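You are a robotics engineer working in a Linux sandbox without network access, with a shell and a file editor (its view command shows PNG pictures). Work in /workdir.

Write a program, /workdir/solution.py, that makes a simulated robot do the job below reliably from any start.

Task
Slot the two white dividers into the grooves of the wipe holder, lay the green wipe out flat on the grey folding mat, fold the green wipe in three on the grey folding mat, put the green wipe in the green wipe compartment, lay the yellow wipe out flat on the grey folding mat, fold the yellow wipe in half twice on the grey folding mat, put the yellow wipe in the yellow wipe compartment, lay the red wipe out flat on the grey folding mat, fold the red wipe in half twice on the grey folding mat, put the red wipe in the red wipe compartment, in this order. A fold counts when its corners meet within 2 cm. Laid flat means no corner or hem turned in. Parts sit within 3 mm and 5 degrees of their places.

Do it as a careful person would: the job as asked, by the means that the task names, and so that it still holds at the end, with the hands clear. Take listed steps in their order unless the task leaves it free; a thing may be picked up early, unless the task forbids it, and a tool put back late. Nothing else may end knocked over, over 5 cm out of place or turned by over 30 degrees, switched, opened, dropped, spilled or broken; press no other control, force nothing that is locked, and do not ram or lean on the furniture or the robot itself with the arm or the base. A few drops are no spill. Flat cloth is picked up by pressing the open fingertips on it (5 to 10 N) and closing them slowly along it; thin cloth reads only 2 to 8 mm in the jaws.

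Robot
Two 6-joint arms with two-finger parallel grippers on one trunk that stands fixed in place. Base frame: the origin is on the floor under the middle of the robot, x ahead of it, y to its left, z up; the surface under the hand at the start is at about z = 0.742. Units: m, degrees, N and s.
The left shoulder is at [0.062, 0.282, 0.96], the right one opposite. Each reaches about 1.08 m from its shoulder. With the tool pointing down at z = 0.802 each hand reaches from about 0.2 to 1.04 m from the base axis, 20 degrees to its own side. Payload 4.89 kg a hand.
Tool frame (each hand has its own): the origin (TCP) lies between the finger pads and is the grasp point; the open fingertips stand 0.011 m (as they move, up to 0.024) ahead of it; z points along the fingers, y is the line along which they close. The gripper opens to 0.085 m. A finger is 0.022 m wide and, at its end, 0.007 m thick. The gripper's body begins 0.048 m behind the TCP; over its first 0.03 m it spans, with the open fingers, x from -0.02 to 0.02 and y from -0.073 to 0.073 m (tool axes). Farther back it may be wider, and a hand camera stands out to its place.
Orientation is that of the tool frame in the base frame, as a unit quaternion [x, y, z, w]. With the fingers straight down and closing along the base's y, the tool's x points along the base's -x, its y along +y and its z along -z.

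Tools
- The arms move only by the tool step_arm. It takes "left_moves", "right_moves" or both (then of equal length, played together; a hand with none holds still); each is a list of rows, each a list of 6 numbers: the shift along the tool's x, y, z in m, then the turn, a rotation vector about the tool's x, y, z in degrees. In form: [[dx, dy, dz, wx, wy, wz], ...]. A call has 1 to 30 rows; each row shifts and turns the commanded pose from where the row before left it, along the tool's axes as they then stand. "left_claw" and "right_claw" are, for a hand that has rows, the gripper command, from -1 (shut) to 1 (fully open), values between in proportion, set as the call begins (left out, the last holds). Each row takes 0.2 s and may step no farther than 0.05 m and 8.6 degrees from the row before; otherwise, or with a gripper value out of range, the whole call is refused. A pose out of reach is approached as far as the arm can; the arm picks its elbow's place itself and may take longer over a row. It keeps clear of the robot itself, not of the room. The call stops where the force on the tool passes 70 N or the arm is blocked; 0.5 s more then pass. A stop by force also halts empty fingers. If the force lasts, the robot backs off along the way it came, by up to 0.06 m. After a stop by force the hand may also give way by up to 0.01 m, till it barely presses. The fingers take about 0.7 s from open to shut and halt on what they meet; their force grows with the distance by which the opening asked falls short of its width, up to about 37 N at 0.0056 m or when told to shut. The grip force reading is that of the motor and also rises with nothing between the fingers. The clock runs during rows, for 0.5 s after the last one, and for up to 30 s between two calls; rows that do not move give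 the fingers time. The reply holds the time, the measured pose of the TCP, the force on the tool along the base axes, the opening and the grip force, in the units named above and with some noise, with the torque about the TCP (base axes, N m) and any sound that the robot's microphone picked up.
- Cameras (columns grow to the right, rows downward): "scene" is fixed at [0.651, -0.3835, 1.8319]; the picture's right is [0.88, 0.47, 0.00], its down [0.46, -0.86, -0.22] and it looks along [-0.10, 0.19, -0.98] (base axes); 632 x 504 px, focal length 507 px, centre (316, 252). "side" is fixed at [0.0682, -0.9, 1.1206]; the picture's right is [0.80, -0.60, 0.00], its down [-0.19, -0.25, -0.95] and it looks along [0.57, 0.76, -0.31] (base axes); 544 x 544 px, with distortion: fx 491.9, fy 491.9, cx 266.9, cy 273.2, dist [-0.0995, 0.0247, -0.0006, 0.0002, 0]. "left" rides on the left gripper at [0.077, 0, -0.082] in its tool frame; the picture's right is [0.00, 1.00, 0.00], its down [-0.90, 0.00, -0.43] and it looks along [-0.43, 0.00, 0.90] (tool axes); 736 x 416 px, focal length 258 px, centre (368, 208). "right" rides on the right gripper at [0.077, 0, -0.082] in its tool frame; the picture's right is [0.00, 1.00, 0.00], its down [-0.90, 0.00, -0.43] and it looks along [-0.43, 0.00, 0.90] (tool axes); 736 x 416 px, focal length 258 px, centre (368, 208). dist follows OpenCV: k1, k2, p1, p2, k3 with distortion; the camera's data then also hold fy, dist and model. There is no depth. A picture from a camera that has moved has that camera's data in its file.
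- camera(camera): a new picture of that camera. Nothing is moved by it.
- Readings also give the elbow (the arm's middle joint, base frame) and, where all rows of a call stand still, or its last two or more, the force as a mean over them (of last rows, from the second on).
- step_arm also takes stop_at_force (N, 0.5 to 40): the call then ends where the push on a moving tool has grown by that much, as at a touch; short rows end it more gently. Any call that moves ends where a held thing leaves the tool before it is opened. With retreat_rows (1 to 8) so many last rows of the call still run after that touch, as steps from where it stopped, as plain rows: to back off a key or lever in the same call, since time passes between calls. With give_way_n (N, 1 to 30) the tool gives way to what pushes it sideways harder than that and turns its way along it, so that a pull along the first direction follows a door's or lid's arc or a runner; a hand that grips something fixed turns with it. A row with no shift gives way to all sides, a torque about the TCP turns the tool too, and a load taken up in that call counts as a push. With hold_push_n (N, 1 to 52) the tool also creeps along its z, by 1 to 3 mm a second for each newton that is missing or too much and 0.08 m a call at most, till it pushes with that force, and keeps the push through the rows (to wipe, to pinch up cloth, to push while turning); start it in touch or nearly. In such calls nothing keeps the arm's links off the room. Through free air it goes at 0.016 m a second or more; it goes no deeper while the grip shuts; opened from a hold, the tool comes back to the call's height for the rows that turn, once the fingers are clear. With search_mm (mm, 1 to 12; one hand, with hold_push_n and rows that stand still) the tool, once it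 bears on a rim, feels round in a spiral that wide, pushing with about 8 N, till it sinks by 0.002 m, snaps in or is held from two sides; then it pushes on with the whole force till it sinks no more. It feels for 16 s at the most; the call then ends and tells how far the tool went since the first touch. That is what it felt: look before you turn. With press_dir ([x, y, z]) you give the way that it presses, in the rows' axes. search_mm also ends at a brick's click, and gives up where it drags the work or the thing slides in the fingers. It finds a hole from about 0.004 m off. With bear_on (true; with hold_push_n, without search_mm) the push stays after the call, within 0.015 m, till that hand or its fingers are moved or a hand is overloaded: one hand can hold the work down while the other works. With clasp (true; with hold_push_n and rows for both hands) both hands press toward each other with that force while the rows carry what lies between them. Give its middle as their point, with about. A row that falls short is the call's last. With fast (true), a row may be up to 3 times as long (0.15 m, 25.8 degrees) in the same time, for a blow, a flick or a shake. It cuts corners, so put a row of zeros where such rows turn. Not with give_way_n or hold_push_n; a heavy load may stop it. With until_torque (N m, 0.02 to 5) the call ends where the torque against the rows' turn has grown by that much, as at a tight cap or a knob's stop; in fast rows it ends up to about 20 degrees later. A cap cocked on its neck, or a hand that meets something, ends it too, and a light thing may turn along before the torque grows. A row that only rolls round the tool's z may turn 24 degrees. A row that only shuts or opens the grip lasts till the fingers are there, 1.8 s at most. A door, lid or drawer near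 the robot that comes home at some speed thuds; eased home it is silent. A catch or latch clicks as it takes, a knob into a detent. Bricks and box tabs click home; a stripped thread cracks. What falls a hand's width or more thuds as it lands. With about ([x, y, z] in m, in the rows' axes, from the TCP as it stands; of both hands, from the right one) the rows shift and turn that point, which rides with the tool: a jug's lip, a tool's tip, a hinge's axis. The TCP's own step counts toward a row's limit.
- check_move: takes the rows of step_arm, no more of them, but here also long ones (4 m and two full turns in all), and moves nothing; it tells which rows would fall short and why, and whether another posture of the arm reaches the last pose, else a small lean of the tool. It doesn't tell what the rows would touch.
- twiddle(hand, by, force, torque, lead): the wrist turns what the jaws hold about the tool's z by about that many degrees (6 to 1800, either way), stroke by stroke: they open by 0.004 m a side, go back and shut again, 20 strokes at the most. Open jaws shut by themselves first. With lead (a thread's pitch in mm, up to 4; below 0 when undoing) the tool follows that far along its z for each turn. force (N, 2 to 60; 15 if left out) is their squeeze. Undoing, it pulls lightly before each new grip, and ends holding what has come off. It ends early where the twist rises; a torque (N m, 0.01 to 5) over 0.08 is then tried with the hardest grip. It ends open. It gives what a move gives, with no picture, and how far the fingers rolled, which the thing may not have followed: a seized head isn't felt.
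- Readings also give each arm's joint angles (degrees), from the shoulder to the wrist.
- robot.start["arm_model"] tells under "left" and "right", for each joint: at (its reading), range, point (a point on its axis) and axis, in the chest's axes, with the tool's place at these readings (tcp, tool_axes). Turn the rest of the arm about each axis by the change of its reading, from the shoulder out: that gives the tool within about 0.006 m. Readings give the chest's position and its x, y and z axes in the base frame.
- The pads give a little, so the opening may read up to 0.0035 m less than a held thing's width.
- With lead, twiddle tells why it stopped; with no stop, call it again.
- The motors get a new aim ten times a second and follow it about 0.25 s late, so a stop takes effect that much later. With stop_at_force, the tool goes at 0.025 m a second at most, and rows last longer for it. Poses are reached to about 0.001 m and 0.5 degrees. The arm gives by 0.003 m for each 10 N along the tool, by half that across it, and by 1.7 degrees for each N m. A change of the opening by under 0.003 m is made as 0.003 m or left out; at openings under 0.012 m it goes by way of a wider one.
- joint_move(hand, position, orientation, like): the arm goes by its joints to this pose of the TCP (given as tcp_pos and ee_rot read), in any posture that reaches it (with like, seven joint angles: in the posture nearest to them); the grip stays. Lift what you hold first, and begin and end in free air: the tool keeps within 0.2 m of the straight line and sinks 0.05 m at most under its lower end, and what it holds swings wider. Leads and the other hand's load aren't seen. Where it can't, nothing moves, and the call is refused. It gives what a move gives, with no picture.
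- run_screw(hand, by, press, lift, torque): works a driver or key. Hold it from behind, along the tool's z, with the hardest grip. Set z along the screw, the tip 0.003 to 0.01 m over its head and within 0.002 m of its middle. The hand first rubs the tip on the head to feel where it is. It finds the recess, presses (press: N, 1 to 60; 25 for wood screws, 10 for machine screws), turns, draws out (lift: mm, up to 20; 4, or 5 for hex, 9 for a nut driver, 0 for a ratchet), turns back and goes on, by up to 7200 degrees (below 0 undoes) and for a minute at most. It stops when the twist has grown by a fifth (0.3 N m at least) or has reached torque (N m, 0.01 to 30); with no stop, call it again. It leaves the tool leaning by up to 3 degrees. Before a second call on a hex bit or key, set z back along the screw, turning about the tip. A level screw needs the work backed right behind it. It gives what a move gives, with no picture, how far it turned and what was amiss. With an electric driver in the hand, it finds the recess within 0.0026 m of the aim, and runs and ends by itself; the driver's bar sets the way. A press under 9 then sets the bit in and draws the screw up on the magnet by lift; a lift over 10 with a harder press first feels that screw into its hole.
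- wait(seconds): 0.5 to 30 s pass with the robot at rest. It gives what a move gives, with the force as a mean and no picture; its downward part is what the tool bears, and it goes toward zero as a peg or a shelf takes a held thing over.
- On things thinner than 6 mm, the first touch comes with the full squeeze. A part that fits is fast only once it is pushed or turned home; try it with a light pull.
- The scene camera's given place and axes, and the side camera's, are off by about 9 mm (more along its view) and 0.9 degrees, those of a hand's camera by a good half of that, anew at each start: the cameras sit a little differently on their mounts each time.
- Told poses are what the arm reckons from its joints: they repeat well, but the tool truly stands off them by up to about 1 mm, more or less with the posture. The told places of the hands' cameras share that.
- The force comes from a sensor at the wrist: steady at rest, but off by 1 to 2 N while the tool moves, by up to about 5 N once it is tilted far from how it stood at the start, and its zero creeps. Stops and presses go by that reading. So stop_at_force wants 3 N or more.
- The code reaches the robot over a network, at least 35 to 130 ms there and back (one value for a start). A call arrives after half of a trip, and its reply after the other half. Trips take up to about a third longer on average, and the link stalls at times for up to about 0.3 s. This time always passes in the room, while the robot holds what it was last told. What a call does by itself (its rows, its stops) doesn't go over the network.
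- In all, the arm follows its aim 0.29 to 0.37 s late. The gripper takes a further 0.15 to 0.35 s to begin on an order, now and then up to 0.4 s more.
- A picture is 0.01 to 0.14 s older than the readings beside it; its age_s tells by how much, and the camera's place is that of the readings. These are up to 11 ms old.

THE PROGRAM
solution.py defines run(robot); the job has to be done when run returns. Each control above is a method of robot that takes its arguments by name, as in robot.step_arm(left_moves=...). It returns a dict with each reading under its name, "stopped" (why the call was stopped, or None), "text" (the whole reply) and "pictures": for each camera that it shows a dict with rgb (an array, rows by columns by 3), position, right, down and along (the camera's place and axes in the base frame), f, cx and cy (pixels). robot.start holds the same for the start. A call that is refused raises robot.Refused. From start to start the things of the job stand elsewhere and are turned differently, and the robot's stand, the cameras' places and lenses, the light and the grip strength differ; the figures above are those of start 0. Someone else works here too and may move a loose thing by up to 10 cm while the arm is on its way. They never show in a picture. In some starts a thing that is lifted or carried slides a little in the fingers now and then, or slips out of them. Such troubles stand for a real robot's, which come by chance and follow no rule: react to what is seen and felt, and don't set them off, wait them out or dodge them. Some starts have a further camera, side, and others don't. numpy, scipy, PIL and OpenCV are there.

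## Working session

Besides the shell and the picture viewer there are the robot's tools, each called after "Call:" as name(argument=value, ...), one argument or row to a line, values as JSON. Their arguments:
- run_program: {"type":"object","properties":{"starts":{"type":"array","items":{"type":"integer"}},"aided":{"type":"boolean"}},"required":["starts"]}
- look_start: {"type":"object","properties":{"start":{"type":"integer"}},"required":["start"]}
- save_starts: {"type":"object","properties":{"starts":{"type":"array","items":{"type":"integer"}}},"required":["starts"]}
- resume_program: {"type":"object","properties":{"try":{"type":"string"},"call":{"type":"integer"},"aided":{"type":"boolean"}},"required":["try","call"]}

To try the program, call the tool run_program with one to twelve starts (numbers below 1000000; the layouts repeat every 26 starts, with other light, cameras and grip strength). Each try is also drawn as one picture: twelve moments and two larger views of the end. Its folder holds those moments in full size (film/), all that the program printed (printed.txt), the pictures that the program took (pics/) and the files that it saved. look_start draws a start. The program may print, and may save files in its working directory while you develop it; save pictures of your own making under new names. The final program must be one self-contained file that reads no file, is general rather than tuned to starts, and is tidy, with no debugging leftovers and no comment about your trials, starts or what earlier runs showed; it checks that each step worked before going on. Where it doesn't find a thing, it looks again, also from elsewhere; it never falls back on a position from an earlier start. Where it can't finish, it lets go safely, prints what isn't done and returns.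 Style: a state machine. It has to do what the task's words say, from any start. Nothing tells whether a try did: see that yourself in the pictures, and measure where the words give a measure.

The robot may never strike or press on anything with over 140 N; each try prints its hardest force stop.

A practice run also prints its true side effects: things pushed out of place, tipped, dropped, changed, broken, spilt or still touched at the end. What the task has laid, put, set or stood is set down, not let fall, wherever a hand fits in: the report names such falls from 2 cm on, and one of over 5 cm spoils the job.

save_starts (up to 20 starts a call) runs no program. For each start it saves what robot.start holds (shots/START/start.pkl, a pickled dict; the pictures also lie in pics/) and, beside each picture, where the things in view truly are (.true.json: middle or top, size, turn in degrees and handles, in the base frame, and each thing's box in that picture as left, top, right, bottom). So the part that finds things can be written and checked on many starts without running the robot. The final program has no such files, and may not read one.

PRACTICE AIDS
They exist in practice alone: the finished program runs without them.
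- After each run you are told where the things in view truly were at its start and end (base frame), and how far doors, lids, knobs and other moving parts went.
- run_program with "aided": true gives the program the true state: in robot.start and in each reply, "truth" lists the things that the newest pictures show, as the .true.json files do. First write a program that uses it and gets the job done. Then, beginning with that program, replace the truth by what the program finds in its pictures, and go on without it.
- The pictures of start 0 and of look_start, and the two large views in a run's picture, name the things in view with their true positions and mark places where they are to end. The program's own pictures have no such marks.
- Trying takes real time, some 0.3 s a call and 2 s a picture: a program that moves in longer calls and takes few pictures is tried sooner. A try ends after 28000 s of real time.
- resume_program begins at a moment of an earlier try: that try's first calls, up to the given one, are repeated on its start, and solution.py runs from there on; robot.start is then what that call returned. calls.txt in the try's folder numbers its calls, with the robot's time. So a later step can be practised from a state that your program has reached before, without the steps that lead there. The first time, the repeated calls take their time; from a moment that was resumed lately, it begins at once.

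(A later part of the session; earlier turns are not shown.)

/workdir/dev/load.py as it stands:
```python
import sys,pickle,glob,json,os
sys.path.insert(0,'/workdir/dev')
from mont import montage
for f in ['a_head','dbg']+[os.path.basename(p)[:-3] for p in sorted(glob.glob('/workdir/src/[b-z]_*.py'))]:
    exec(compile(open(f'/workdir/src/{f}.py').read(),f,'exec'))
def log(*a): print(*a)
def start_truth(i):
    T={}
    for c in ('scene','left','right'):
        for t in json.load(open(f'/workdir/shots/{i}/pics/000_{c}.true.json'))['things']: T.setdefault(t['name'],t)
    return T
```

Call:
run_program(
  starts=[25,22,8,2,10,19,0,3,5,7,18,24],
  aided=true,
)

```text
start 25: the program ran to its end; ended at 233 s after 161 calls; force stops 0; side effects: none; picture: runs/127_start25/film.png
truly, at the start (base frame, m): white divider middle [0.801, -0.415, 0.78], turned -90.0 degrees; white divider middle [0.845, -0.415, 0.78], turned -90.0 degrees; green wipe middle [0.884, -0.012, 0.754], its own corners [[0.921, 0.024, 0.741], [0.871, 0.094, 0.754], [0.845, -0.086, 0.741], [0.919, -0.132, 0.743]], 34% lying open; grey folding mat top [0.588, -0.055, 0.741], turned -90.0 degrees; green wipe compartment top [0.694, -0.423, 0.744], turned -90.0 degrees; yellow wipe middle [0.515, 0.273, 0.758], its own corners [[0.486, 0.245, 0.741], [0.527, 0.172, 0.756], [0.548, 0.354, 0.741], [0.473, 0.37, 0.742]], 26% lying open; yellow wipe compartment top [0.532, -0.337, 0.744], turned -90.0 degrees; red wipe middle [0.769, 0.358, 0.755], its own corners [[0.744, 0.371, 0.741], [0.663, 0.355, 0.746], [0.847, 0.315, 0.741], [0.867, 0.367, 0.741]], 34% lying open; red wipe compartment top [0.532, -0.509, 0.744], turned -90.0 degrees
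truly, at the end (base frame, m): white divider middle [0.801, -0.415, 0.78], turned -90.0 degrees; white divider middle [0.845, -0.415, 0.78], turned -90.0 degrees; green wipe middle [0.663, -0.056, 0.747], its own corners [[0.629, -0.203, 0.755], [0.709, -0.171, 0.752], [0.689, 0.092, 0.748], [0.628, 0.066, 0.764]], 35% lying open; grey folding mat top [0.588, -0.055, 0.741], turned -90.0 degrees; green wipe compartment top [0.694, -0.423, 0.744], turned -90.0 degrees; yellow wipe middle [0.515, 0.273, 0.758], its own corners [[0.486, 0.245, 0.741], [0.527, 0.172, 0.756], [0.548, 0.354, 0.741], [0.473, 0.37, 0.742]], 26% lying open; yellow wipe compartment top [0.532, -0.337, 0.744], turned -90.0 degrees; red wipe middle [0.769, 0.358, 0.755], its own corners [[0.744, 0.371, 0.741], [0.663, 0.355, 0.746], [0.847, 0.315, 0.741], [0.867, 0.367, 0.741]], 34% lying open; red wipe compartment top [0.532, -0.509, 0.744], turned -90.0 degrees
Not done: the green wipe

start 22: the program ran to its end; ended at 162 s after 89 calls; force stops 0; side effects: none; picture: runs/127_start22/film.png
truly, at the start (base frame, m): white divider middle [0.701, -0.365, 0.78], turned -90.0 degrees; white divider middle [0.745, -0.365, 0.78], turned -90.0 degrees; green wipe middle [0.773, 0.044, 0.754], its own corners [[0.785, 0.085, 0.741], [0.719, 0.136, 0.751], [0.746, -0.054, 0.741], [0.843, -0.058, 0.743]], 34% lying open; grey folding mat top [0.488, -0.005, 0.741], turned -90.0 degrees; green wipe compartment top [0.594, -0.373, 0.744], turned -90.0 degrees; yellow wipe middle [0.43, 0.308, 0.756], its own corners [[0.41, 0.272, 0.741], [0.478, 0.209, 0.756], [0.455, 0.411, 0.741], [0.35, 0.363, 0.742]], 28% lying open; yellow wipe compartment top [0.432, -0.287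, 0.744], turned -90.0 degrees; red wipe middle [0.723, 0.383, 0.755], its own corners [[0.694, 0.367, 0.741], [0.645, 0.306, 0.748], [0.828, 0.4, 0.741], [0.799, 0.49, 0.742]], 35% lying open; red wipe compartment top [0.432, -0.459, 0.744], turned -90.0 degrees
truly, at the end (base frame, m): white divider middle [0.701, -0.365, 0.78], turned -90.0 degrees; white divider middle [0.745, -0.365, 0.78], turned -90.0 degrees; green wipe middle [0.507, 0.022, 0.745], its own corners [[0.371, -0.116, 0.742], [0.38, 0.161, 0.743], [0.632, 0.104, 0.771], [0.642, -0.111, 0.748]], 93% lying open; grey folding mat top [0.488, -0.005, 0.741], turned -90.0 degrees; green wipe compartment top [0.594, -0.373, 0.744], turned -90.0 degrees; yellow wipe middle [0.43, 0.308, 0.756], its own corners [[0.41, 0.272, 0.741], [0.479, 0.209, 0.756], [0.455, 0.411, 0.741], [0.35, 0.363, 0.742]], 28% lying open; yellow wipe compartment top [0.432, -0.287, 0.744], turned -90.0 degrees; red wipe middle [0.723, 0.383, 0.755], its own corners [[0.694, 0.367, 0.741], [0.645, 0.306, 0.748], [0.828, 0.4, 0.741], [0.799, 0.49, 0.742]], 35% lying open; red wipe compartment top [0.432, -0.459, 0.744], turned -90.0 degrees
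spread: the wipe slipped from the fingers
Not done: the green wipe

start 8: the program ran to its end; ended at 232 s after 167 calls; force stops 1, the hardest at 70 N; side effects: none; picture: runs/127_start8/film.png
truly, at the start (base frame, m): white divider middle [0.701, -0.315, 0.78], turned -90.0 degrees; white divider middle [0.745, -0.315, 0.78], turned -90.0 degrees; green wipe middle [0.755, 0.122, 0.756], its own corners [[0.782, 0.16, 0.741], [0.712, 0.221, 0.763], [0.699, 0.025, 0.741], [0.831, 0.019, 0.745]], 33% lying open; grey folding mat top [0.488, 0.045, 0.741], turned -90.0 degrees; green wipe compartment top [0.594, -0.323, 0.744], turned -90.0 degrees; yellow wipe middle [0.431, 0.362, 0.756], its own corners [[0.416, 0.325, 0.741], [0.477, 0.258, 0.759], [0.478, 0.458, 0.741], [0.368, 0.451, 0.741]], 34% lying open; yellow wipe compartment top [0.432, -0.237, 0.744], turned -90.0 degrees; red wipe middle [0.689, 0.459, 0.755], its own corners [[0.654, 0.463, 0.741], [0.623, 0.381, 0.756], [0.783, 0.444, 0.741], [0.747, 0.572, 0.742]], 36% lying open; red wipe compartment top [0.432, -0.409, 0.744], turned -90.0 degrees
truly, at the end (base frame, m): white divider middle [0.701, -0.315, 0.78], turned -90.0 degrees; white divider middle [0.745, -0.315, 0.78], turned -90.0 degrees; green wipe middle [0.556, 0.07, 0.75], its own corners [[0.608, -0.033, 0.744], [0.56, 0.167, 0.742], [0.499, 0.146, 0.742], [0.532, -0.055, 0.744]], 30% lying open; grey folding mat top [0.488, 0.045, 0.741], turned -90.0 degrees; green wipe compartment top [0.594, -0.323, 0.744], turned -90.0 degrees; yellow wipe middle [0.431, 0.362, 0.756], its own corners [[0.416, 0.325, 0.741], [0.477, 0.258, 0.759], [0.478, 0.458, 0.741], [0.368, 0.451, 0.741]],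 34% lying open; yellow wipe compartment top [0.432, -0.237, 0.744], turned -90.0 degrees; red wipe middle [0.689, 0.459, 0.755], its own corners [[0.654, 0.463, 0.741], [0.623, 0.381, 0.756], [0.783, 0.444, 0.741], [0.747, 0.572, 0.742]], 36% lying open; red wipe compartment top [0.432, -0.409, 0.744], turned -90.0 degrees
Not done: the green wipe

start 2: the program ran to its end; ended at 234 s after 149 calls; force stops 0; side effects: none; picture: runs/127_start2/film.png
truly, at the start (base frame, m): white divider middle [0.751, -0.465, 0.78], turned -90.0 degrees; white divider middle [0.795, -0.465, 0.78], turned -90.0 degrees; green wipe middle [0.819, -0.05, 0.757], its own corners [[0.842, -0.022, 0.741], [0.789, 0.05, 0.756], [0.741, -0.131, 0.741], [0.886, -0.163, 0.742]], 36% lying open; grey folding mat top [0.538, -0.105, 0.741], turned -90.0 degrees; green wipe compartment top [0.644, -0.473, 0.744], turned -90.0 degrees; yellow wipe middle [0.497, 0.294, 0.757], its own corners [[0.483, 0.26, 0.741], [0.556, 0.209, 0.759], [0.536, 0.397, 0.741], [0.422, 0.389, 0.744]], 30% lying open; yellow wipe compartment top [0.482, -0.387, 0.744], turned -90.0 degrees; red wipe middle [0.749, 0.25, 0.756], its own corners [[0.721, 0.272, 0.741], [0.647, 0.233, 0.752], [0.825, 0.172, 0.741], [0.873, 0.306, 0.744]], 35% lying open; red wipe compartment top [0.482, -0.559, 0.744], turned -90.0 degrees
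truly, at the end (base frame, m): white divider middle [0.751, -0.465, 0.78], turned -90.0 degrees; white divider middle [0.795, -0.465, 0.78], turned -90.0 degrees; green wipe middle [0.617, -0.11, 0.745], its own corners [[0.577, -0.243, 0.749], [0.658, -0.247, 0.742], [0.666, -0.004, 0.742], [0.584, 0.031, 0.756]], 35% lying open; grey folding mat top [0.538, -0.105, 0.741], turned -90.0 degrees; green wipe compartment top [0.644, -0.473, 0.744], turned -90.0 degrees; yellow wipe middle [0.497, 0.294, 0.757], its own corners [[0.483, 0.26, 0.741], [0.556, 0.209, 0.759], [0.536, 0.397, 0.741], [0.422, 0.389, 0.744]], 30% lying open; yellow wipe compartment top [0.482, -0.387, 0.744], turned -90.0 degrees; red wipe middle [0.749, 0.25, 0.756], its own corners [[0.721, 0.272, 0.741], [0.647, 0.233, 0.752], [0.825, 0.172, 0.741], [0.873, 0.306, 0.744]], 35% lying open; red wipe compartment top [0.482, -0.559, 0.744], turned -90.0 degrees
Not done: the green wipe

start 10: the program ran to its end; ended at 218 s after 155 calls; force stops 0; side effects: none; picture: runs/127_start10/film.png
truly, at the start (base frame, m): white divider middle [0.701, -0.315, 0.78], turned -90.0 degrees; white divider middle [0.745, -0.315, 0.78], turned -90.0 degrees; green wipe middle [0.745, 0.155, 0.755], its own corners [[0.745, 0.205, 0.741], [0.684, 0.24, 0.758], [0.688, 0.06, 0.741], [0.82, 0.063, 0.743]], 31% lying open; grey folding mat top [0.488, 0.045, 0.741], turned -90.0 degrees; green wipe compartment top [0.594, -0.323, 0.744], turned -90.0 degrees; yellow wipe middle [0.446, 0.356, 0.756], its own corners [[0.436, 0.321, 0.741], [0.494, 0.266, 0.748], [0.474, 0.457, 0.741], [0.403, 0.438, 0.741]], 33% lying open; yellow wipe compartment top [0.432, -0.237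, 0.744], turned -90.0 degrees; red wipe middle [0.67, 0.39, 0.755], its own corners [[0.632, 0.413, 0.741], [0.57, 0.343, 0.756], [0.76, 0.35, 0.741], [0.769, 0.466, 0.742]], 33% lying open; red wipe compartment top [0.432, -0.409, 0.744], turned -90.0 degrees
truly, at the end (base frame, m): white divider middle [0.701, -0.315, 0.78], turned -90.0 degrees; white divider middle [0.745, -0.315, 0.78], turned -90.0 degrees; green wipe middle [0.568, 0.044, 0.747], its own corners [[0.544, 0.164, 0.764], [0.615, 0.175, 0.754], [0.606, -0.034, 0.742], [0.541, -0.082, 0.742]], 31% lying open; grey folding mat top [0.488, 0.045, 0.741], turned -90.0 degrees; green wipe compartment top [0.594, -0.323, 0.744], turned -90.0 degrees; yellow wipe middle [0.446, 0.356, 0.756], its own corners [[0.436, 0.321, 0.741], [0.494, 0.266, 0.748], [0.474, 0.457, 0.741], [0.403, 0.438, 0.741]], 33% lying open; yellow wipe compartment top [0.432, -0.237, 0.744], turned -90.0 degrees; red wipe middle [0.67, 0.39, 0.755], its own corners [[0.632, 0.413, 0.741], [0.57, 0.343, 0.756], [0.76, 0.35, 0.741], [0.769, 0.466, 0.742]], 33% lying open; red wipe compartment top [0.432, -0.409, 0.744], turned -90.0 degrees
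Not done: the green wipe

start 19: the program ran to its end; ended at 243 s after 160 calls; force stops 0; side effects: none; picture: runs/127_start19/film.png
truly, at the start (base frame, m): white divider middle [0.851, -0.465, 0.78], turned -90.0 degrees; white divider middle [0.895, -0.465, 0.78], turned -90.0 degrees; green wipe middle [0.969, -0.031, 0.754], its own corners [[0.974, 0.008, 0.741], [0.905, 0.052, 0.756], [0.936, -0.126, 0.741], [1.061, -0.133, 0.742]], 34% lying open; grey folding mat top [0.638, -0.105, 0.741], turned -90.0 degrees; green wipe compartment top [0.744, -0.473, 0.744], turned -90.0 degrees; yellow wipe middle [0.587, 0.192, 0.756], its own corners [[0.573, 0.159, 0.741], [0.631, 0.101, 0.753], [0.638, 0.287, 0.741], [0.495, 0.291, 0.743]], 34% lying open; yellow wipe compartment top [0.582, -0.387, 0.744], turned -90.0 degrees; red wipe middle [0.883, 0.249, 0.755], its own corners [[0.842, 0.275, 0.741], [0.783, 0.221, 0.748], [0.967, 0.188, 0.741], [0.972, 0.299, 0.741]], 37% lying open; red wipe compartment top [0.582, -0.559, 0.744], turned -90.0 degrees
truly, at the end (base frame, m): white divider middle [0.851, -0.465, 0.78], turned -90.0 degrees; white divider middle [0.895, -0.465, 0.78], turned -90.0 degrees; green wipe middle [0.708, -0.157, 0.747], its own corners [[0.669, -0.231, 0.742], [0.675, -0.038, 0.763], [0.741, -0.034, 0.742], [0.751, -0.227, 0.744]], 29% lying open; grey folding mat top [0.638, -0.105, 0.741], turned -90.0 degrees; green wipe compartment top [0.744, -0.473, 0.744], turned -90.0 degrees; yellow wipe middle [0.587, 0.192, 0.756], its own corners [[0.573, 0.159, 0.741], [0.631, 0.101, 0.753], [0.638, 0.287, 0.741], [0.495, 0.291, 0.743]], 34% lying open; yellow wipe compartment top [0.582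, -0.387, 0.744], turned -90.0 degrees; red wipe middle [0.883, 0.249, 0.755], its own corners [[0.842, 0.275, 0.741], [0.783, 0.221, 0.748], [0.967, 0.188, 0.741], [0.972, 0.299, 0.741]], 37% lying open; red wipe compartment top [0.582, -0.559, 0.744], turned -90.0 degrees
Not done: the green wipe

start 0: the program ran to its end; ended at 157 s after 95 calls; force stops 0; side effects: none; picture: runs/127_start0/film.png
truly, at the start (base frame, m): white divider middle [0.751, -0.365, 0.78], turned -90.0 degrees; white divider middle [0.795, -0.365, 0.78], turned -90.0 degrees; green wipe middle [0.797, 0.071, 0.754], its own corners [[0.825, 0.111, 0.741], [0.758, 0.168, 0.753], [0.774, -0.025, 0.741], [0.88, 0.017, 0.743]], 29% lying open; grey folding mat top [0.538, -0.005, 0.741], turned -90.0 degrees; green wipe compartment top [0.644, -0.373, 0.744], turned -90.0 degrees; yellow wipe middle [0.503, 0.321, 0.756], its own corners [[0.481, 0.269, 0.741], [0.549, 0.222, 0.754], [0.501, 0.393, 0.744], [0.45, 0.409, 0.741]], 35% lying open; yellow wipe compartment top [0.482, -0.287, 0.744], turned -90.0 degrees; red wipe middle [0.726, 0.407, 0.757], its own corners [[0.687, 0.435, 0.741], [0.633, 0.367, 0.76], [0.809, 0.396, 0.741], [0.765, 0.482, 0.743]], 26% lying open; red wipe compartment top [0.482, -0.459, 0.744], turned -90.0 degrees
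truly, at the end (base frame, m): white divider middle [0.751, -0.365, 0.78], turned -90.0 degrees; white divider middle [0.795, -0.365, 0.78], turned -90.0 degrees; green wipe middle [0.541, 0.005, 0.744], its own corners [[0.406, -0.134, 0.742], [0.677, -0.13, 0.753], [0.678, 0.145, 0.75], [0.404, 0.135, 0.743]], 96% lying open; grey folding mat top [0.538, -0.005, 0.741], turned -90.0 degrees; green wipe compartment top [0.644, -0.373, 0.744], turned -90.0 degrees; yellow wipe middle [0.503, 0.321, 0.756], its own corners [[0.481, 0.269, 0.741], [0.549, 0.222, 0.754], [0.501, 0.393, 0.744], [0.45, 0.409, 0.741]], 35% lying open; yellow wipe compartment top [0.482, -0.287, 0.744], turned -90.0 degrees; red wipe middle [0.726, 0.407, 0.757], its own corners [[0.687, 0.435, 0.741], [0.633, 0.367, 0.76], [0.809, 0.396, 0.741], [0.765, 0.482, 0.743]], 26% lying open; red wipe compartment top [0.482, -0.459, 0.744], turned -90.0 degrees
Not done: the green wipe

start 3: the program ran to its end; ended at 144 s after 82 calls; force stops 0; side effects: none; picture: runs/127_start3/film.png
truly, at the start (base frame, m): white divider middle [0.851, -0.365, 0.78], turned -90.0 degrees; white divider middle [0.895, -0.365, 0.78], turned -90.0 degrees; green wipe middle [0.965, 0.05, 0.755], its own corners [[0.987, 0.089, 0.741], [0.927, 0.143, 0.749], [0.958, -0.041, 0.741], [1.034, -0.049, 0.743]], 30% lying open; grey folding mat top [0.638, -0.005, 0.741], turned -90.0 degrees; green wipe compartment top [0.744, -0.373, 0.744], turned -90.0 degrees; yellow wipe middle [0.571, 0.346, 0.757], its own corners [[0.56, 0.313, 0.741], [0.637, 0.269, 0.752], [0.578, 0.431, 0.741], [0.498, 0.413, 0.741]], 34% lying open; yellow wipe compartment top [0.582, -0.287, 0.744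], turned -90.0 degrees; red wipe middle [0.848, 0.358, 0.757], its own corners [[0.817, 0.393, 0.741], [0.754, 0.327, 0.765], [0.925, 0.272, 0.741], [0.938, 0.363, 0.741]], 29% lying open; red wipe compartment top [0.582, -0.459, 0.744], turned -90.0 degrees
truly, at the end (base frame, m): white divider middle [0.851, -0.365, 0.78], turned -90.0 degrees; white divider middle [0.895, -0.365, 0.78], turned -90.0 degrees; green wipe middle [0.647, -0.022, 0.744], its own corners [[0.776, 0.119, 0.747], [0.743, -0.091, 0.744], [0.522, -0.168, 0.744], [0.502, 0.105, 0.747]], 96% lying open; grey folding mat top [0.638, -0.005, 0.741], turned -90.0 degrees; green wipe compartment top [0.744, -0.373, 0.744], turned -90.0 degrees; yellow wipe middle [0.571, 0.346, 0.757], its own corners [[0.56, 0.313, 0.741], [0.637, 0.269, 0.752], [0.578, 0.431, 0.741], [0.498, 0.413, 0.741]], 34% lying open; yellow wipe compartment top [0.582, -0.287, 0.744], turned -90.0 degrees; red wipe middle [0.848, 0.358, 0.757], its own corners [[0.817, 0.393, 0.741], [0.754, 0.327, 0.765], [0.925, 0.272, 0.741], [0.938, 0.363, 0.741]], 29% lying open; red wipe compartment top [0.582, -0.459, 0.744], turned -90.0 degrees
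Not done: the green wipe

start 5: the program ran to its end; ended at 218 s after 159 calls; force stops 0; side effects: none; picture: runs/127_start5/film.png
truly, at the start (base frame, m): white divider middle [0.801, -0.365, 0.78], turned -90.0 degrees; white divider middle [0.845, -0.365, 0.78], turned -90.0 degrees; green wipe middle [0.883, 0.09, 0.757], its own corners [[0.896, 0.126, 0.741], [0.83, 0.182, 0.761], [0.881, -0.026, 0.75], [0.893, 0.008, 0.741]], 28% lying open; grey folding mat top [0.588, -0.005, 0.741], turned -90.0 degrees; green wipe compartment top [0.694, -0.373, 0.744], turned -90.0 degrees; yellow wipe middle [0.545, 0.321, 0.755], its own corners [[0.543, 0.292, 0.741], [0.601, 0.228, 0.755], [0.515, 0.383, 0.743], [0.524, 0.403, 0.741]], 26% lying open; yellow wipe compartment top [0.532, -0.287, 0.744], turned -90.0 degrees; red wipe middle [0.814, 0.385, 0.754], its own corners [[0.773, 0.41, 0.741], [0.715, 0.346, 0.751], [0.909, 0.335, 0.741], [0.929, 0.454, 0.743]], 33% lying open; red wipe compartment top [0.532, -0.459, 0.744], turned -90.0 degrees
truly, at the end (base frame, m): white divider middle [0.801, -0.365, 0.78], turned -90.0 degrees; white divider middle [0.845, -0.365, 0.78], turned -90.0 degrees; green wipe middle [0.651, 0.001, 0.749], its own corners [[0.665, 0.148, 0.751], [0.693, -0.064, 0.742], [0.626, -0.07, 0.742], [0.582, 0.083, 0.742]], 33% lying open; grey folding mat top [0.588, -0.005, 0.741], turned -90.0 degrees; green wipe compartment top [0.694, -0.373, 0.744], turned -90.0 degrees; yellow wipe middle [0.545, 0.321, 0.755], its own corners [[0.543, 0.292, 0.741], [0.601, 0.228, 0.755], [0.515, 0.383, 0.743], [0.524, 0.403, 0.741]], 26% lying open; yellow wipe compartment top [0.532, -0.287,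 0.744], turned -90.0 degrees; red wipe middle [0.814, 0.385, 0.754], its own corners [[0.773, 0.41, 0.741], [0.715, 0.346, 0.751], [0.909, 0.335, 0.741], [0.929, 0.454, 0.743]], 33% lying open; red wipe compartment top [0.532, -0.459, 0.744], turned -90.0 degrees
Not done: the green wipe

start 7: the program ran to its end; ended at 155 s after 84 calls; force stops 0; side effects: none; picture: runs/127_start7/film.png
truly, at the start (base frame, m): white divider middle [0.851, -0.415, 0.78], turned -90.0 degrees; white divider middle [0.895, -0.415, 0.78], turned -90.0 degrees; green wipe middle [0.907, 0.023, 0.755], its own corners [[0.93, 0.065, 0.741], [0.858, 0.117, 0.767], [0.851, -0.068, 0.741], [0.956, -0.08, 0.743]], 30% lying open; grey folding mat top [0.638, -0.055, 0.741], turned -90.0 degrees; green wipe compartment top [0.744, -0.423, 0.744], turned -90.0 degrees; yellow wipe middle [0.571, 0.302, 0.757], its own corners [[0.551, 0.259, 0.741], [0.622, 0.212, 0.751], [0.58, 0.39, 0.742], [0.523, 0.387, 0.741]], 32% lying open; yellow wipe compartment top [0.582, -0.337, 0.744], turned -90.0 degrees; red wipe middle [0.816, 0.343, 0.756], its own corners [[0.774, 0.365, 0.741], [0.72, 0.298, 0.755], [0.907, 0.298, 0.741], [0.914, 0.45, 0.743]], 37% lying open; red wipe compartment top [0.582, -0.509, 0.744], turned -90.0 degrees
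truly, at the end (base frame, m): white divider middle [0.851, -0.415, 0.78], turned -90.0 degrees; white divider middle [0.895, -0.415, 0.78], turned -90.0 degrees; green wipe middle [0.633, -0.04, 0.743], its own corners [[0.764, -0.18, 0.753], [0.493, -0.176, 0.742], [0.499, 0.101, 0.742], [0.77, 0.083, 0.742]], 97% lying open; grey folding mat top [0.638, -0.055, 0.741], turned -90.0 degrees; green wipe compartment top [0.744, -0.423, 0.744], turned -90.0 degrees; yellow wipe middle [0.571, 0.302, 0.757], its own corners [[0.551, 0.259, 0.741], [0.622, 0.212, 0.751], [0.58, 0.39, 0.742], [0.523, 0.387, 0.741]], 32% lying open; yellow wipe compartment top [0.582, -0.337, 0.744], turned -90.0 degrees; red wipe middle [0.816, 0.343, 0.756], its own corners [[0.774, 0.365, 0.741], [0.72, 0.298, 0.755], [0.907, 0.298, 0.741], [0.914, 0.45, 0.743]], 37% lying open; red wipe compartment top [0.582, -0.509, 0.744], turned -90.0 degrees
Not done: the green wipe

start 18: the program ran to its end; ended at 151 s after 88 calls; force stops 0; side effects: none; picture: runs/127_start18/film.png
truly, at the start (base frame, m): white divider middle [0.751, -0.465, 0.78], turned -90.0 degrees; white divider middle [0.795, -0.465, 0.78], turned -90.0 degrees; green wipe middle [0.809, 0.014, 0.756], its own corners [[0.836, 0.064, 0.742], [0.767, 0.113, 0.759], [0.816, -0.067, 0.741], [0.795, -0.077, 0.743]], 27% lying open; grey folding mat top [0.538, -0.105, 0.741], turned -90.0 degrees; green wipe compartment top [0.644, -0.473, 0.744], turned -90.0 degrees; yellow wipe middle [0.487, 0.198, 0.756], its own corners [[0.472, 0.166, 0.741], [0.526, 0.095, 0.749], [0.508, 0.287, 0.741], [0.406, 0.308, 0.742]], 35% lying open; yellow wipe compartment top [0.482, -0.387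, 0.744], turned -90.0 degrees; red wipe middle [0.72, 0.24, 0.755], its own corners [[0.682, 0.263, 0.741], [0.62, 0.193, 0.756], [0.81, 0.2, 0.741], [0.819, 0.316, 0.742]], 33% lying open; red wipe compartment top [0.482, -0.559, 0.744], turned -90.0 degrees
truly, at the end (base frame, m): white divider middle [0.751, -0.465, 0.78], turned -90.0 degrees; white divider middle [0.795, -0.465, 0.78], turned -90.0 degrees; green wipe middle [0.543, -0.104, 0.743], its own corners [[0.415, -0.248, 0.747], [0.398, 0.025, 0.744], [0.67, 0.042, 0.753], [0.678, -0.234, 0.756]], 99% lying open; grey folding mat top [0.538, -0.105, 0.741], turned -90.0 degrees; green wipe compartment top [0.644, -0.473, 0.744], turned -90.0 degrees; yellow wipe middle [0.487, 0.198, 0.756], its own corners [[0.472, 0.166, 0.741], [0.526, 0.095, 0.749], [0.508, 0.287, 0.741], [0.406, 0.308, 0.742]], 35% lying open; yellow wipe compartment top [0.482, -0.387, 0.744], turned -90.0 degrees; red wipe middle [0.72, 0.24, 0.755], its own corners [[0.682, 0.263, 0.741], [0.62, 0.193, 0.756], [0.81, 0.2, 0.741], [0.819, 0.316, 0.742]], 33% lying open; red wipe compartment top [0.482, -0.559, 0.744], turned -90.0 degrees
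Not done: the green wipe

start 24: the program ran to its end; ended at 244 s after 157 calls; force stops 0; side effects: none; picture: runs/127_start24/film.png
truly, at the start (base frame, m): white divider middle [0.801, -0.465, 0.78], turned -90.0 degrees; white divider middle [0.845, -0.465, 0.78], turned -90.0 degrees; green wipe middle [0.909, 0.005, 0.755], its own corners [[0.916, 0.046, 0.741], [0.874, 0.11, 0.754], [0.9, -0.082, 0.745], [0.988, -0.037, 0.743]], 29% lying open; grey folding mat top [0.588, -0.105, 0.741], turned -90.0 degrees; green wipe compartment top [0.694, -0.473, 0.744], turned -90.0 degrees; yellow wipe middle [0.526, 0.265, 0.755], its own corners [[0.499, 0.227, 0.741], [0.56, 0.16, 0.755], [0.589, 0.354, 0.741], [0.443, 0.379, 0.743]], 38% lying open; yellow wipe compartment top [0.532, -0.387, 0.744], turned -90.0 degrees; red wipe middle [0.77, 0.24, 0.755], its own corners [[0.732, 0.263, 0.741], [0.67, 0.193, 0.756], [0.86, 0.2, 0.741], [0.869, 0.316, 0.742]], 33% lying open; red wipe compartment top [0.532, -0.559, 0.744], turned -90.0 degrees
truly, at the end (base frame, m): white divider middle [0.801, -0.465, 0.78], turned -90.0 degrees; white divider middle [0.845, -0.465, 0.78], turned -90.0 degrees; green wipe middle [0.659, -0.078, 0.748], its own corners [[0.612, -0.201, 0.766], [0.631, 0.071, 0.744], [0.686, 0.025, 0.742], [0.703, -0.199, 0.746]], 34% lying open; grey folding mat top [0.588, -0.105, 0.741], turned -90.0 degrees; green wipe compartment top [0.694, -0.473, 0.744], turned -90.0 degrees; yellow wipe middle [0.526, 0.265, 0.755], its own corners [[0.499, 0.227, 0.741], [0.56, 0.16, 0.755], [0.589, 0.354, 0.741], [0.443, 0.379, 0.743]], 38% lying open; yellow wipe compartment top [0.532, -0.387, 0.744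], turned -90.0 degrees; red wipe middle [0.77, 0.24, 0.755], its own corners [[0.732, 0.263, 0.741], [0.67, 0.193, 0.756], [0.86, 0.2, 0.741], [0.869, 0.316, 0.742]], 33% lying open; red wipe compartment top [0.532, -0.559, 0.744], turned -90.0 degrees
Not done: the green wipe
```

```bash
cd /workdir; for k in 25 2 0 7 22 10 3 18 8 19 5 24; do echo "== $k"; grep -hE "RESULT|TRUE look1|SIZE|FAILED|Trace" runs/127_start$k/log.txt | cut -c9-170; done
```

```text
== 25
TRUE look1 g 0.36 42,-126,20 125,-125,10 115,152,8 33,145,16 
SIZE 1 [[4.0, 4.0], [6.0, 2.0]] blunt 6 setback -1 dent [1. 1. 1. 1.]
RESULT 0 right o 4.4 -> 2.4 top [ 41. -97.  81.] bottom [ 122. -122.   12.]
TRUE look1 g 0.37 47,-147,19 125,-121,9 112,152,10 35,121,22 
SIZE 1 [[5.0, 1.0], [16.0, 20.0]] blunt 15 setback 16 dent [2. 3. 1. 0.]
RESULT 1 left o 4.0 -> 3.6 top [35. 99. 81.] bottom [108. 126.  60.]
TRUE look1 g 0.35 42,-118,20 125,-116,12 103,148,1 35,148,23 
SIZE 1 [[5.0, 4.0], [2.0, 10.0]] blunt 11 setback 12 dent [1. 1. 0. 3.]
RESULT 2 right o 4.4 -> 4.0 top [ 43. -86.  91.] bottom [ 120. -113.   12.]
== 2
TRUE look1 g 0.36 37,-152,10 124,-152,3 129,121,6 42,124,18 
SIZE 1 [[7.0, 2.0], [6.0, 3.0]] blunt 7 setback 4 dent [1. 1. 1. 1.]
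RESULT 0 right o 8.5 -> 8.0 top [  39. -129.   73.] bottom [ 116. -125.   63.]
TRUE look1 g 0.36 38,-174,14 119,-149,1 131,104,5 45,101,13 
SIZE 1 [[6.0, 4.0], [8.0, -7.0]] blunt 8 setback 5 dent [3. 1. 1. 0.]
RESULT 1 left o 8.7 -> 8.5 top [50. 81. 79.] bottom [126.  75.  54.]
TRUE look1 g 0.35 36,-138,8 120,-142,1 129,102,1 44,136,14 
SIZE 1 [[7.0, 5.0], [8.0, -3.0]] blunt 9 setback 4 dent [1. 1. 4. 1.]
RESULT 2 right o 6.4 -> 6.4 top [  41. -111.   97.] bottom [ 120. -115.   68.]
TRUE look1 g 0.35 39,-168,15 120,-146,1 128,96,1 47,106,18 
SIZE 1 [[6.0, 6.0], [9.0, 1.0]] blunt 13 setback -1 dent [1. 0. 2. 0.]
RESULT 3 left o 10.3 -> 10.3 top [48. 82. 79.] bottom [125.  73.  56.]
== 0
== 7
== 22
FAILED the wipe slipped from the fingers
== 10
TRUE look1 g 0.36 52,158,16 142,150,4 115,-125,10 34,-113,20 
SIZE 1 [[5.0, 4.0], [9.0, 3.0]] blunt 3 setback 25 dent [1. 2. 1. 0.]
RESULT 0 right o 6.7 -> 4.9 top [ 60. -83.  86.] bottom [114. -74.  67.]
TRUE look1 g 0.34 63,116,17 137,139,2 113,-109,1 39,-143,17 
SIZE 1 [[10.0, -0.0], [8.0, 2.0]] blunt 21 setback 34 dent [6. 1. 1. 4.]
RESULT 1 left o 4.3 -> 3.5 top [60. 86. 82.] bottom [123.  99.  60.]
TRUE look1 g 0.33 78,176,25 124,138,1 119,-90,1 49,-87,32 
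SIZE 1 [[9.0, -2.0], [8.0, -9.0]] blunt 16 setback 32 dent [2. 1. 3. 4.]
RESULT 2 right o 7.2 -> 6.4 top [ 63. -44.  95.] bottom [119. -58.  59.]
== 3
== 18
== 8
TRUE look1 g 0.35 130,-117,6 118,156,8 30,144,28 47,-126,12 
SIZE 1 [[7.0, 1.0], [12.0, 1.0]] blunt 8 setback -2 dent [1. 1. 1. 2.]
RESULT 0 right o 6.0 -> 5.2 top [ 47. -68.  68.] bottom [123. -57.  62.]
TRUE look1 g 0.34 127,-113,1 103,110,12 9,46,8 49,-132,1 
SIZE 1 [[4.0, 24.0], [-24.0, -4.0]] blunt 29 setback 28 dent [ 3.  1.  2. 23.]
RESULT 1 left o 7.2 -> 6.8 top [13. 17. 77.] bottom [93. 48. 99.]
TRUE look1 g 0.34 128,-112,1 87,132,6 -2,93,10 49,-137,2 
SIZE 1 [[1.0, 20.0], [-28.0, -9.0]] blunt 14 setback 8 dent [2. 1. 2. 2.]
RESULT 2 right o 4.8 -> 4.8 top [ 48. -82.  61.] bottom [120. -58.  64.]
TRUE look1 g 0.31 124,-92,4 85,110,18 5,40,10 43,-99,1 
SIZE 1 [[2.0, 36.0], [-55.0, -11.0]] blunt 26 setback 57 dent [ 2.  3.  5. 17.]
RESULT 3 left o 6.8 -> 6.8 top [16. 30. 77.] bottom [71. 35. 59.]
== 19
TRUE look1 g 0.36 34,-129,6 43,148,5 124,146,5 114,-132,6 
SIZE 1 [[5.0, 5.0], [5.0, 4.0]] blunt 4 setback -5 dent [1. 1. 1. 1.]
RESULT 0 right o 7.2 -> 6.0 top [ 37. -74.  78.] bottom [109. -81.  64.]
TRUE look1 g 0.32 27,-158,1 36,60,15 104,97,4 113,-148,1 
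SIZE 1 [[0.0, -2.0], [-7.0, 1.0]] blunt 14 setback 25 dent [1. 3. 1. 1.]
RESULT 1 left o 4.4 -> 4.0 top [33. 22. 85.] bottom [89. 30. 65.]
TRUE look1 g 0.33 29,-147,8 40,120,9 101,71,1 114,-144,1 
SIZE 1 [[12.0, -14.0], [-7.0, -10.0]] blunt 9 setback 10 dent [2. 2. 1. 2.]
RESULT 2 right o 10.8 -> 10.0 top [ 34. -84.  68.] bottom [111. -84.  59.]
== 5
TRUE look1 g 0.34 111,149,12 113,-128,12 31,-126,10 30,147,13 
SIZE 1 [[2.0, 1.0], [5.0, 3.0]] blunt 3 setback 2 dent [1. 1. 1. 1.]
RESULT 0 right o 5.3 -> 5.3 top [ 34. -63.  62.] bottom [110. -72.  60.]
TRUE look1 g 0.33 106,131,13 101,-102,1 37,-105,1 14,87,8 
SIZE 1 [[6.0, 12.0], [-15.0, -4.0]] blunt 20 setback 36 dent [2. 2. 1. 7.]
RESULT 1 left o 8.0 -> 3.6 top [ 18.  45. 101.] bottom [80. 75. 60.]
TRUE look1 g 0.34 74,153,1 115,-83,9 38,-88,5 12,173,8 
SIZE 1 [[2.0, 7.0], [-5.0, -13.0]] blunt 14 setback -3 dent [2. 1. 1. 1.]
RESULT 2 right o 6.3 -> 5.7 top [ 36. -20.  61.] bottom [107. -21.  61.]
== 24
TRUE look1 g 0.35 26,-123,24 36,152,15 120,144,12 114,-132,9 
SIZE 1 [[2.0, 3.0], [14.0, 8.0]] blunt 6 setback 6 dent [1. 1. 2. 1.]
RESULT 0 right o 6.0 -> 4.8 top [ 55. -83.  78.] bottom [109. -74.  67.]
TRUE look1 g 0.35 30,-153,1 27,97,11 114,130,11 111,-118,1 
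SIZE 1 [[6.0, 6.0], [10.0, 10.0]] blunt 12 setback 32 dent [5. 4. 1. 2.]
RESULT 1 left o 4.4 -> 4.0 top [36. 64. 83.] bottom [104.  69.  70.]
```

```bash
cd /workdir; N=3 python3 dev/pick.py 127 'look1 g' 0.17 6 0.75 25 2 10 8 19 5 24; cp tmp/v.png tmp/v1.png; python3 - <<'E'
import cv2,glob,numpy as np
rows=[]
for k,n in ((25,7),(2,7),(10,9),(19,10),(5,10),(24,10)):
    fs=sorted(glob.glob(f'runs/127_start{k}/snap*.jpg'))[:n]
    ims=[cv2.resize(cv2.imread(f),(256,184)) for f in fs]
    ims=[ims[i] for i in np.linspace(0,n-1,7).round().astype(int)[[0,1,2,3,4]]]+ims[-2:]
    im=np.hstack(ims); cv2.putText(im,str(k),(3,14),0,0.5,(255,255,255),1); rows.append(im)
cv2.imwrite('tmp/v2.png',np.clip(np.vstack(rows)*1.3,0,255).astype(np.uint8))
E
```

```text
(no output)
```

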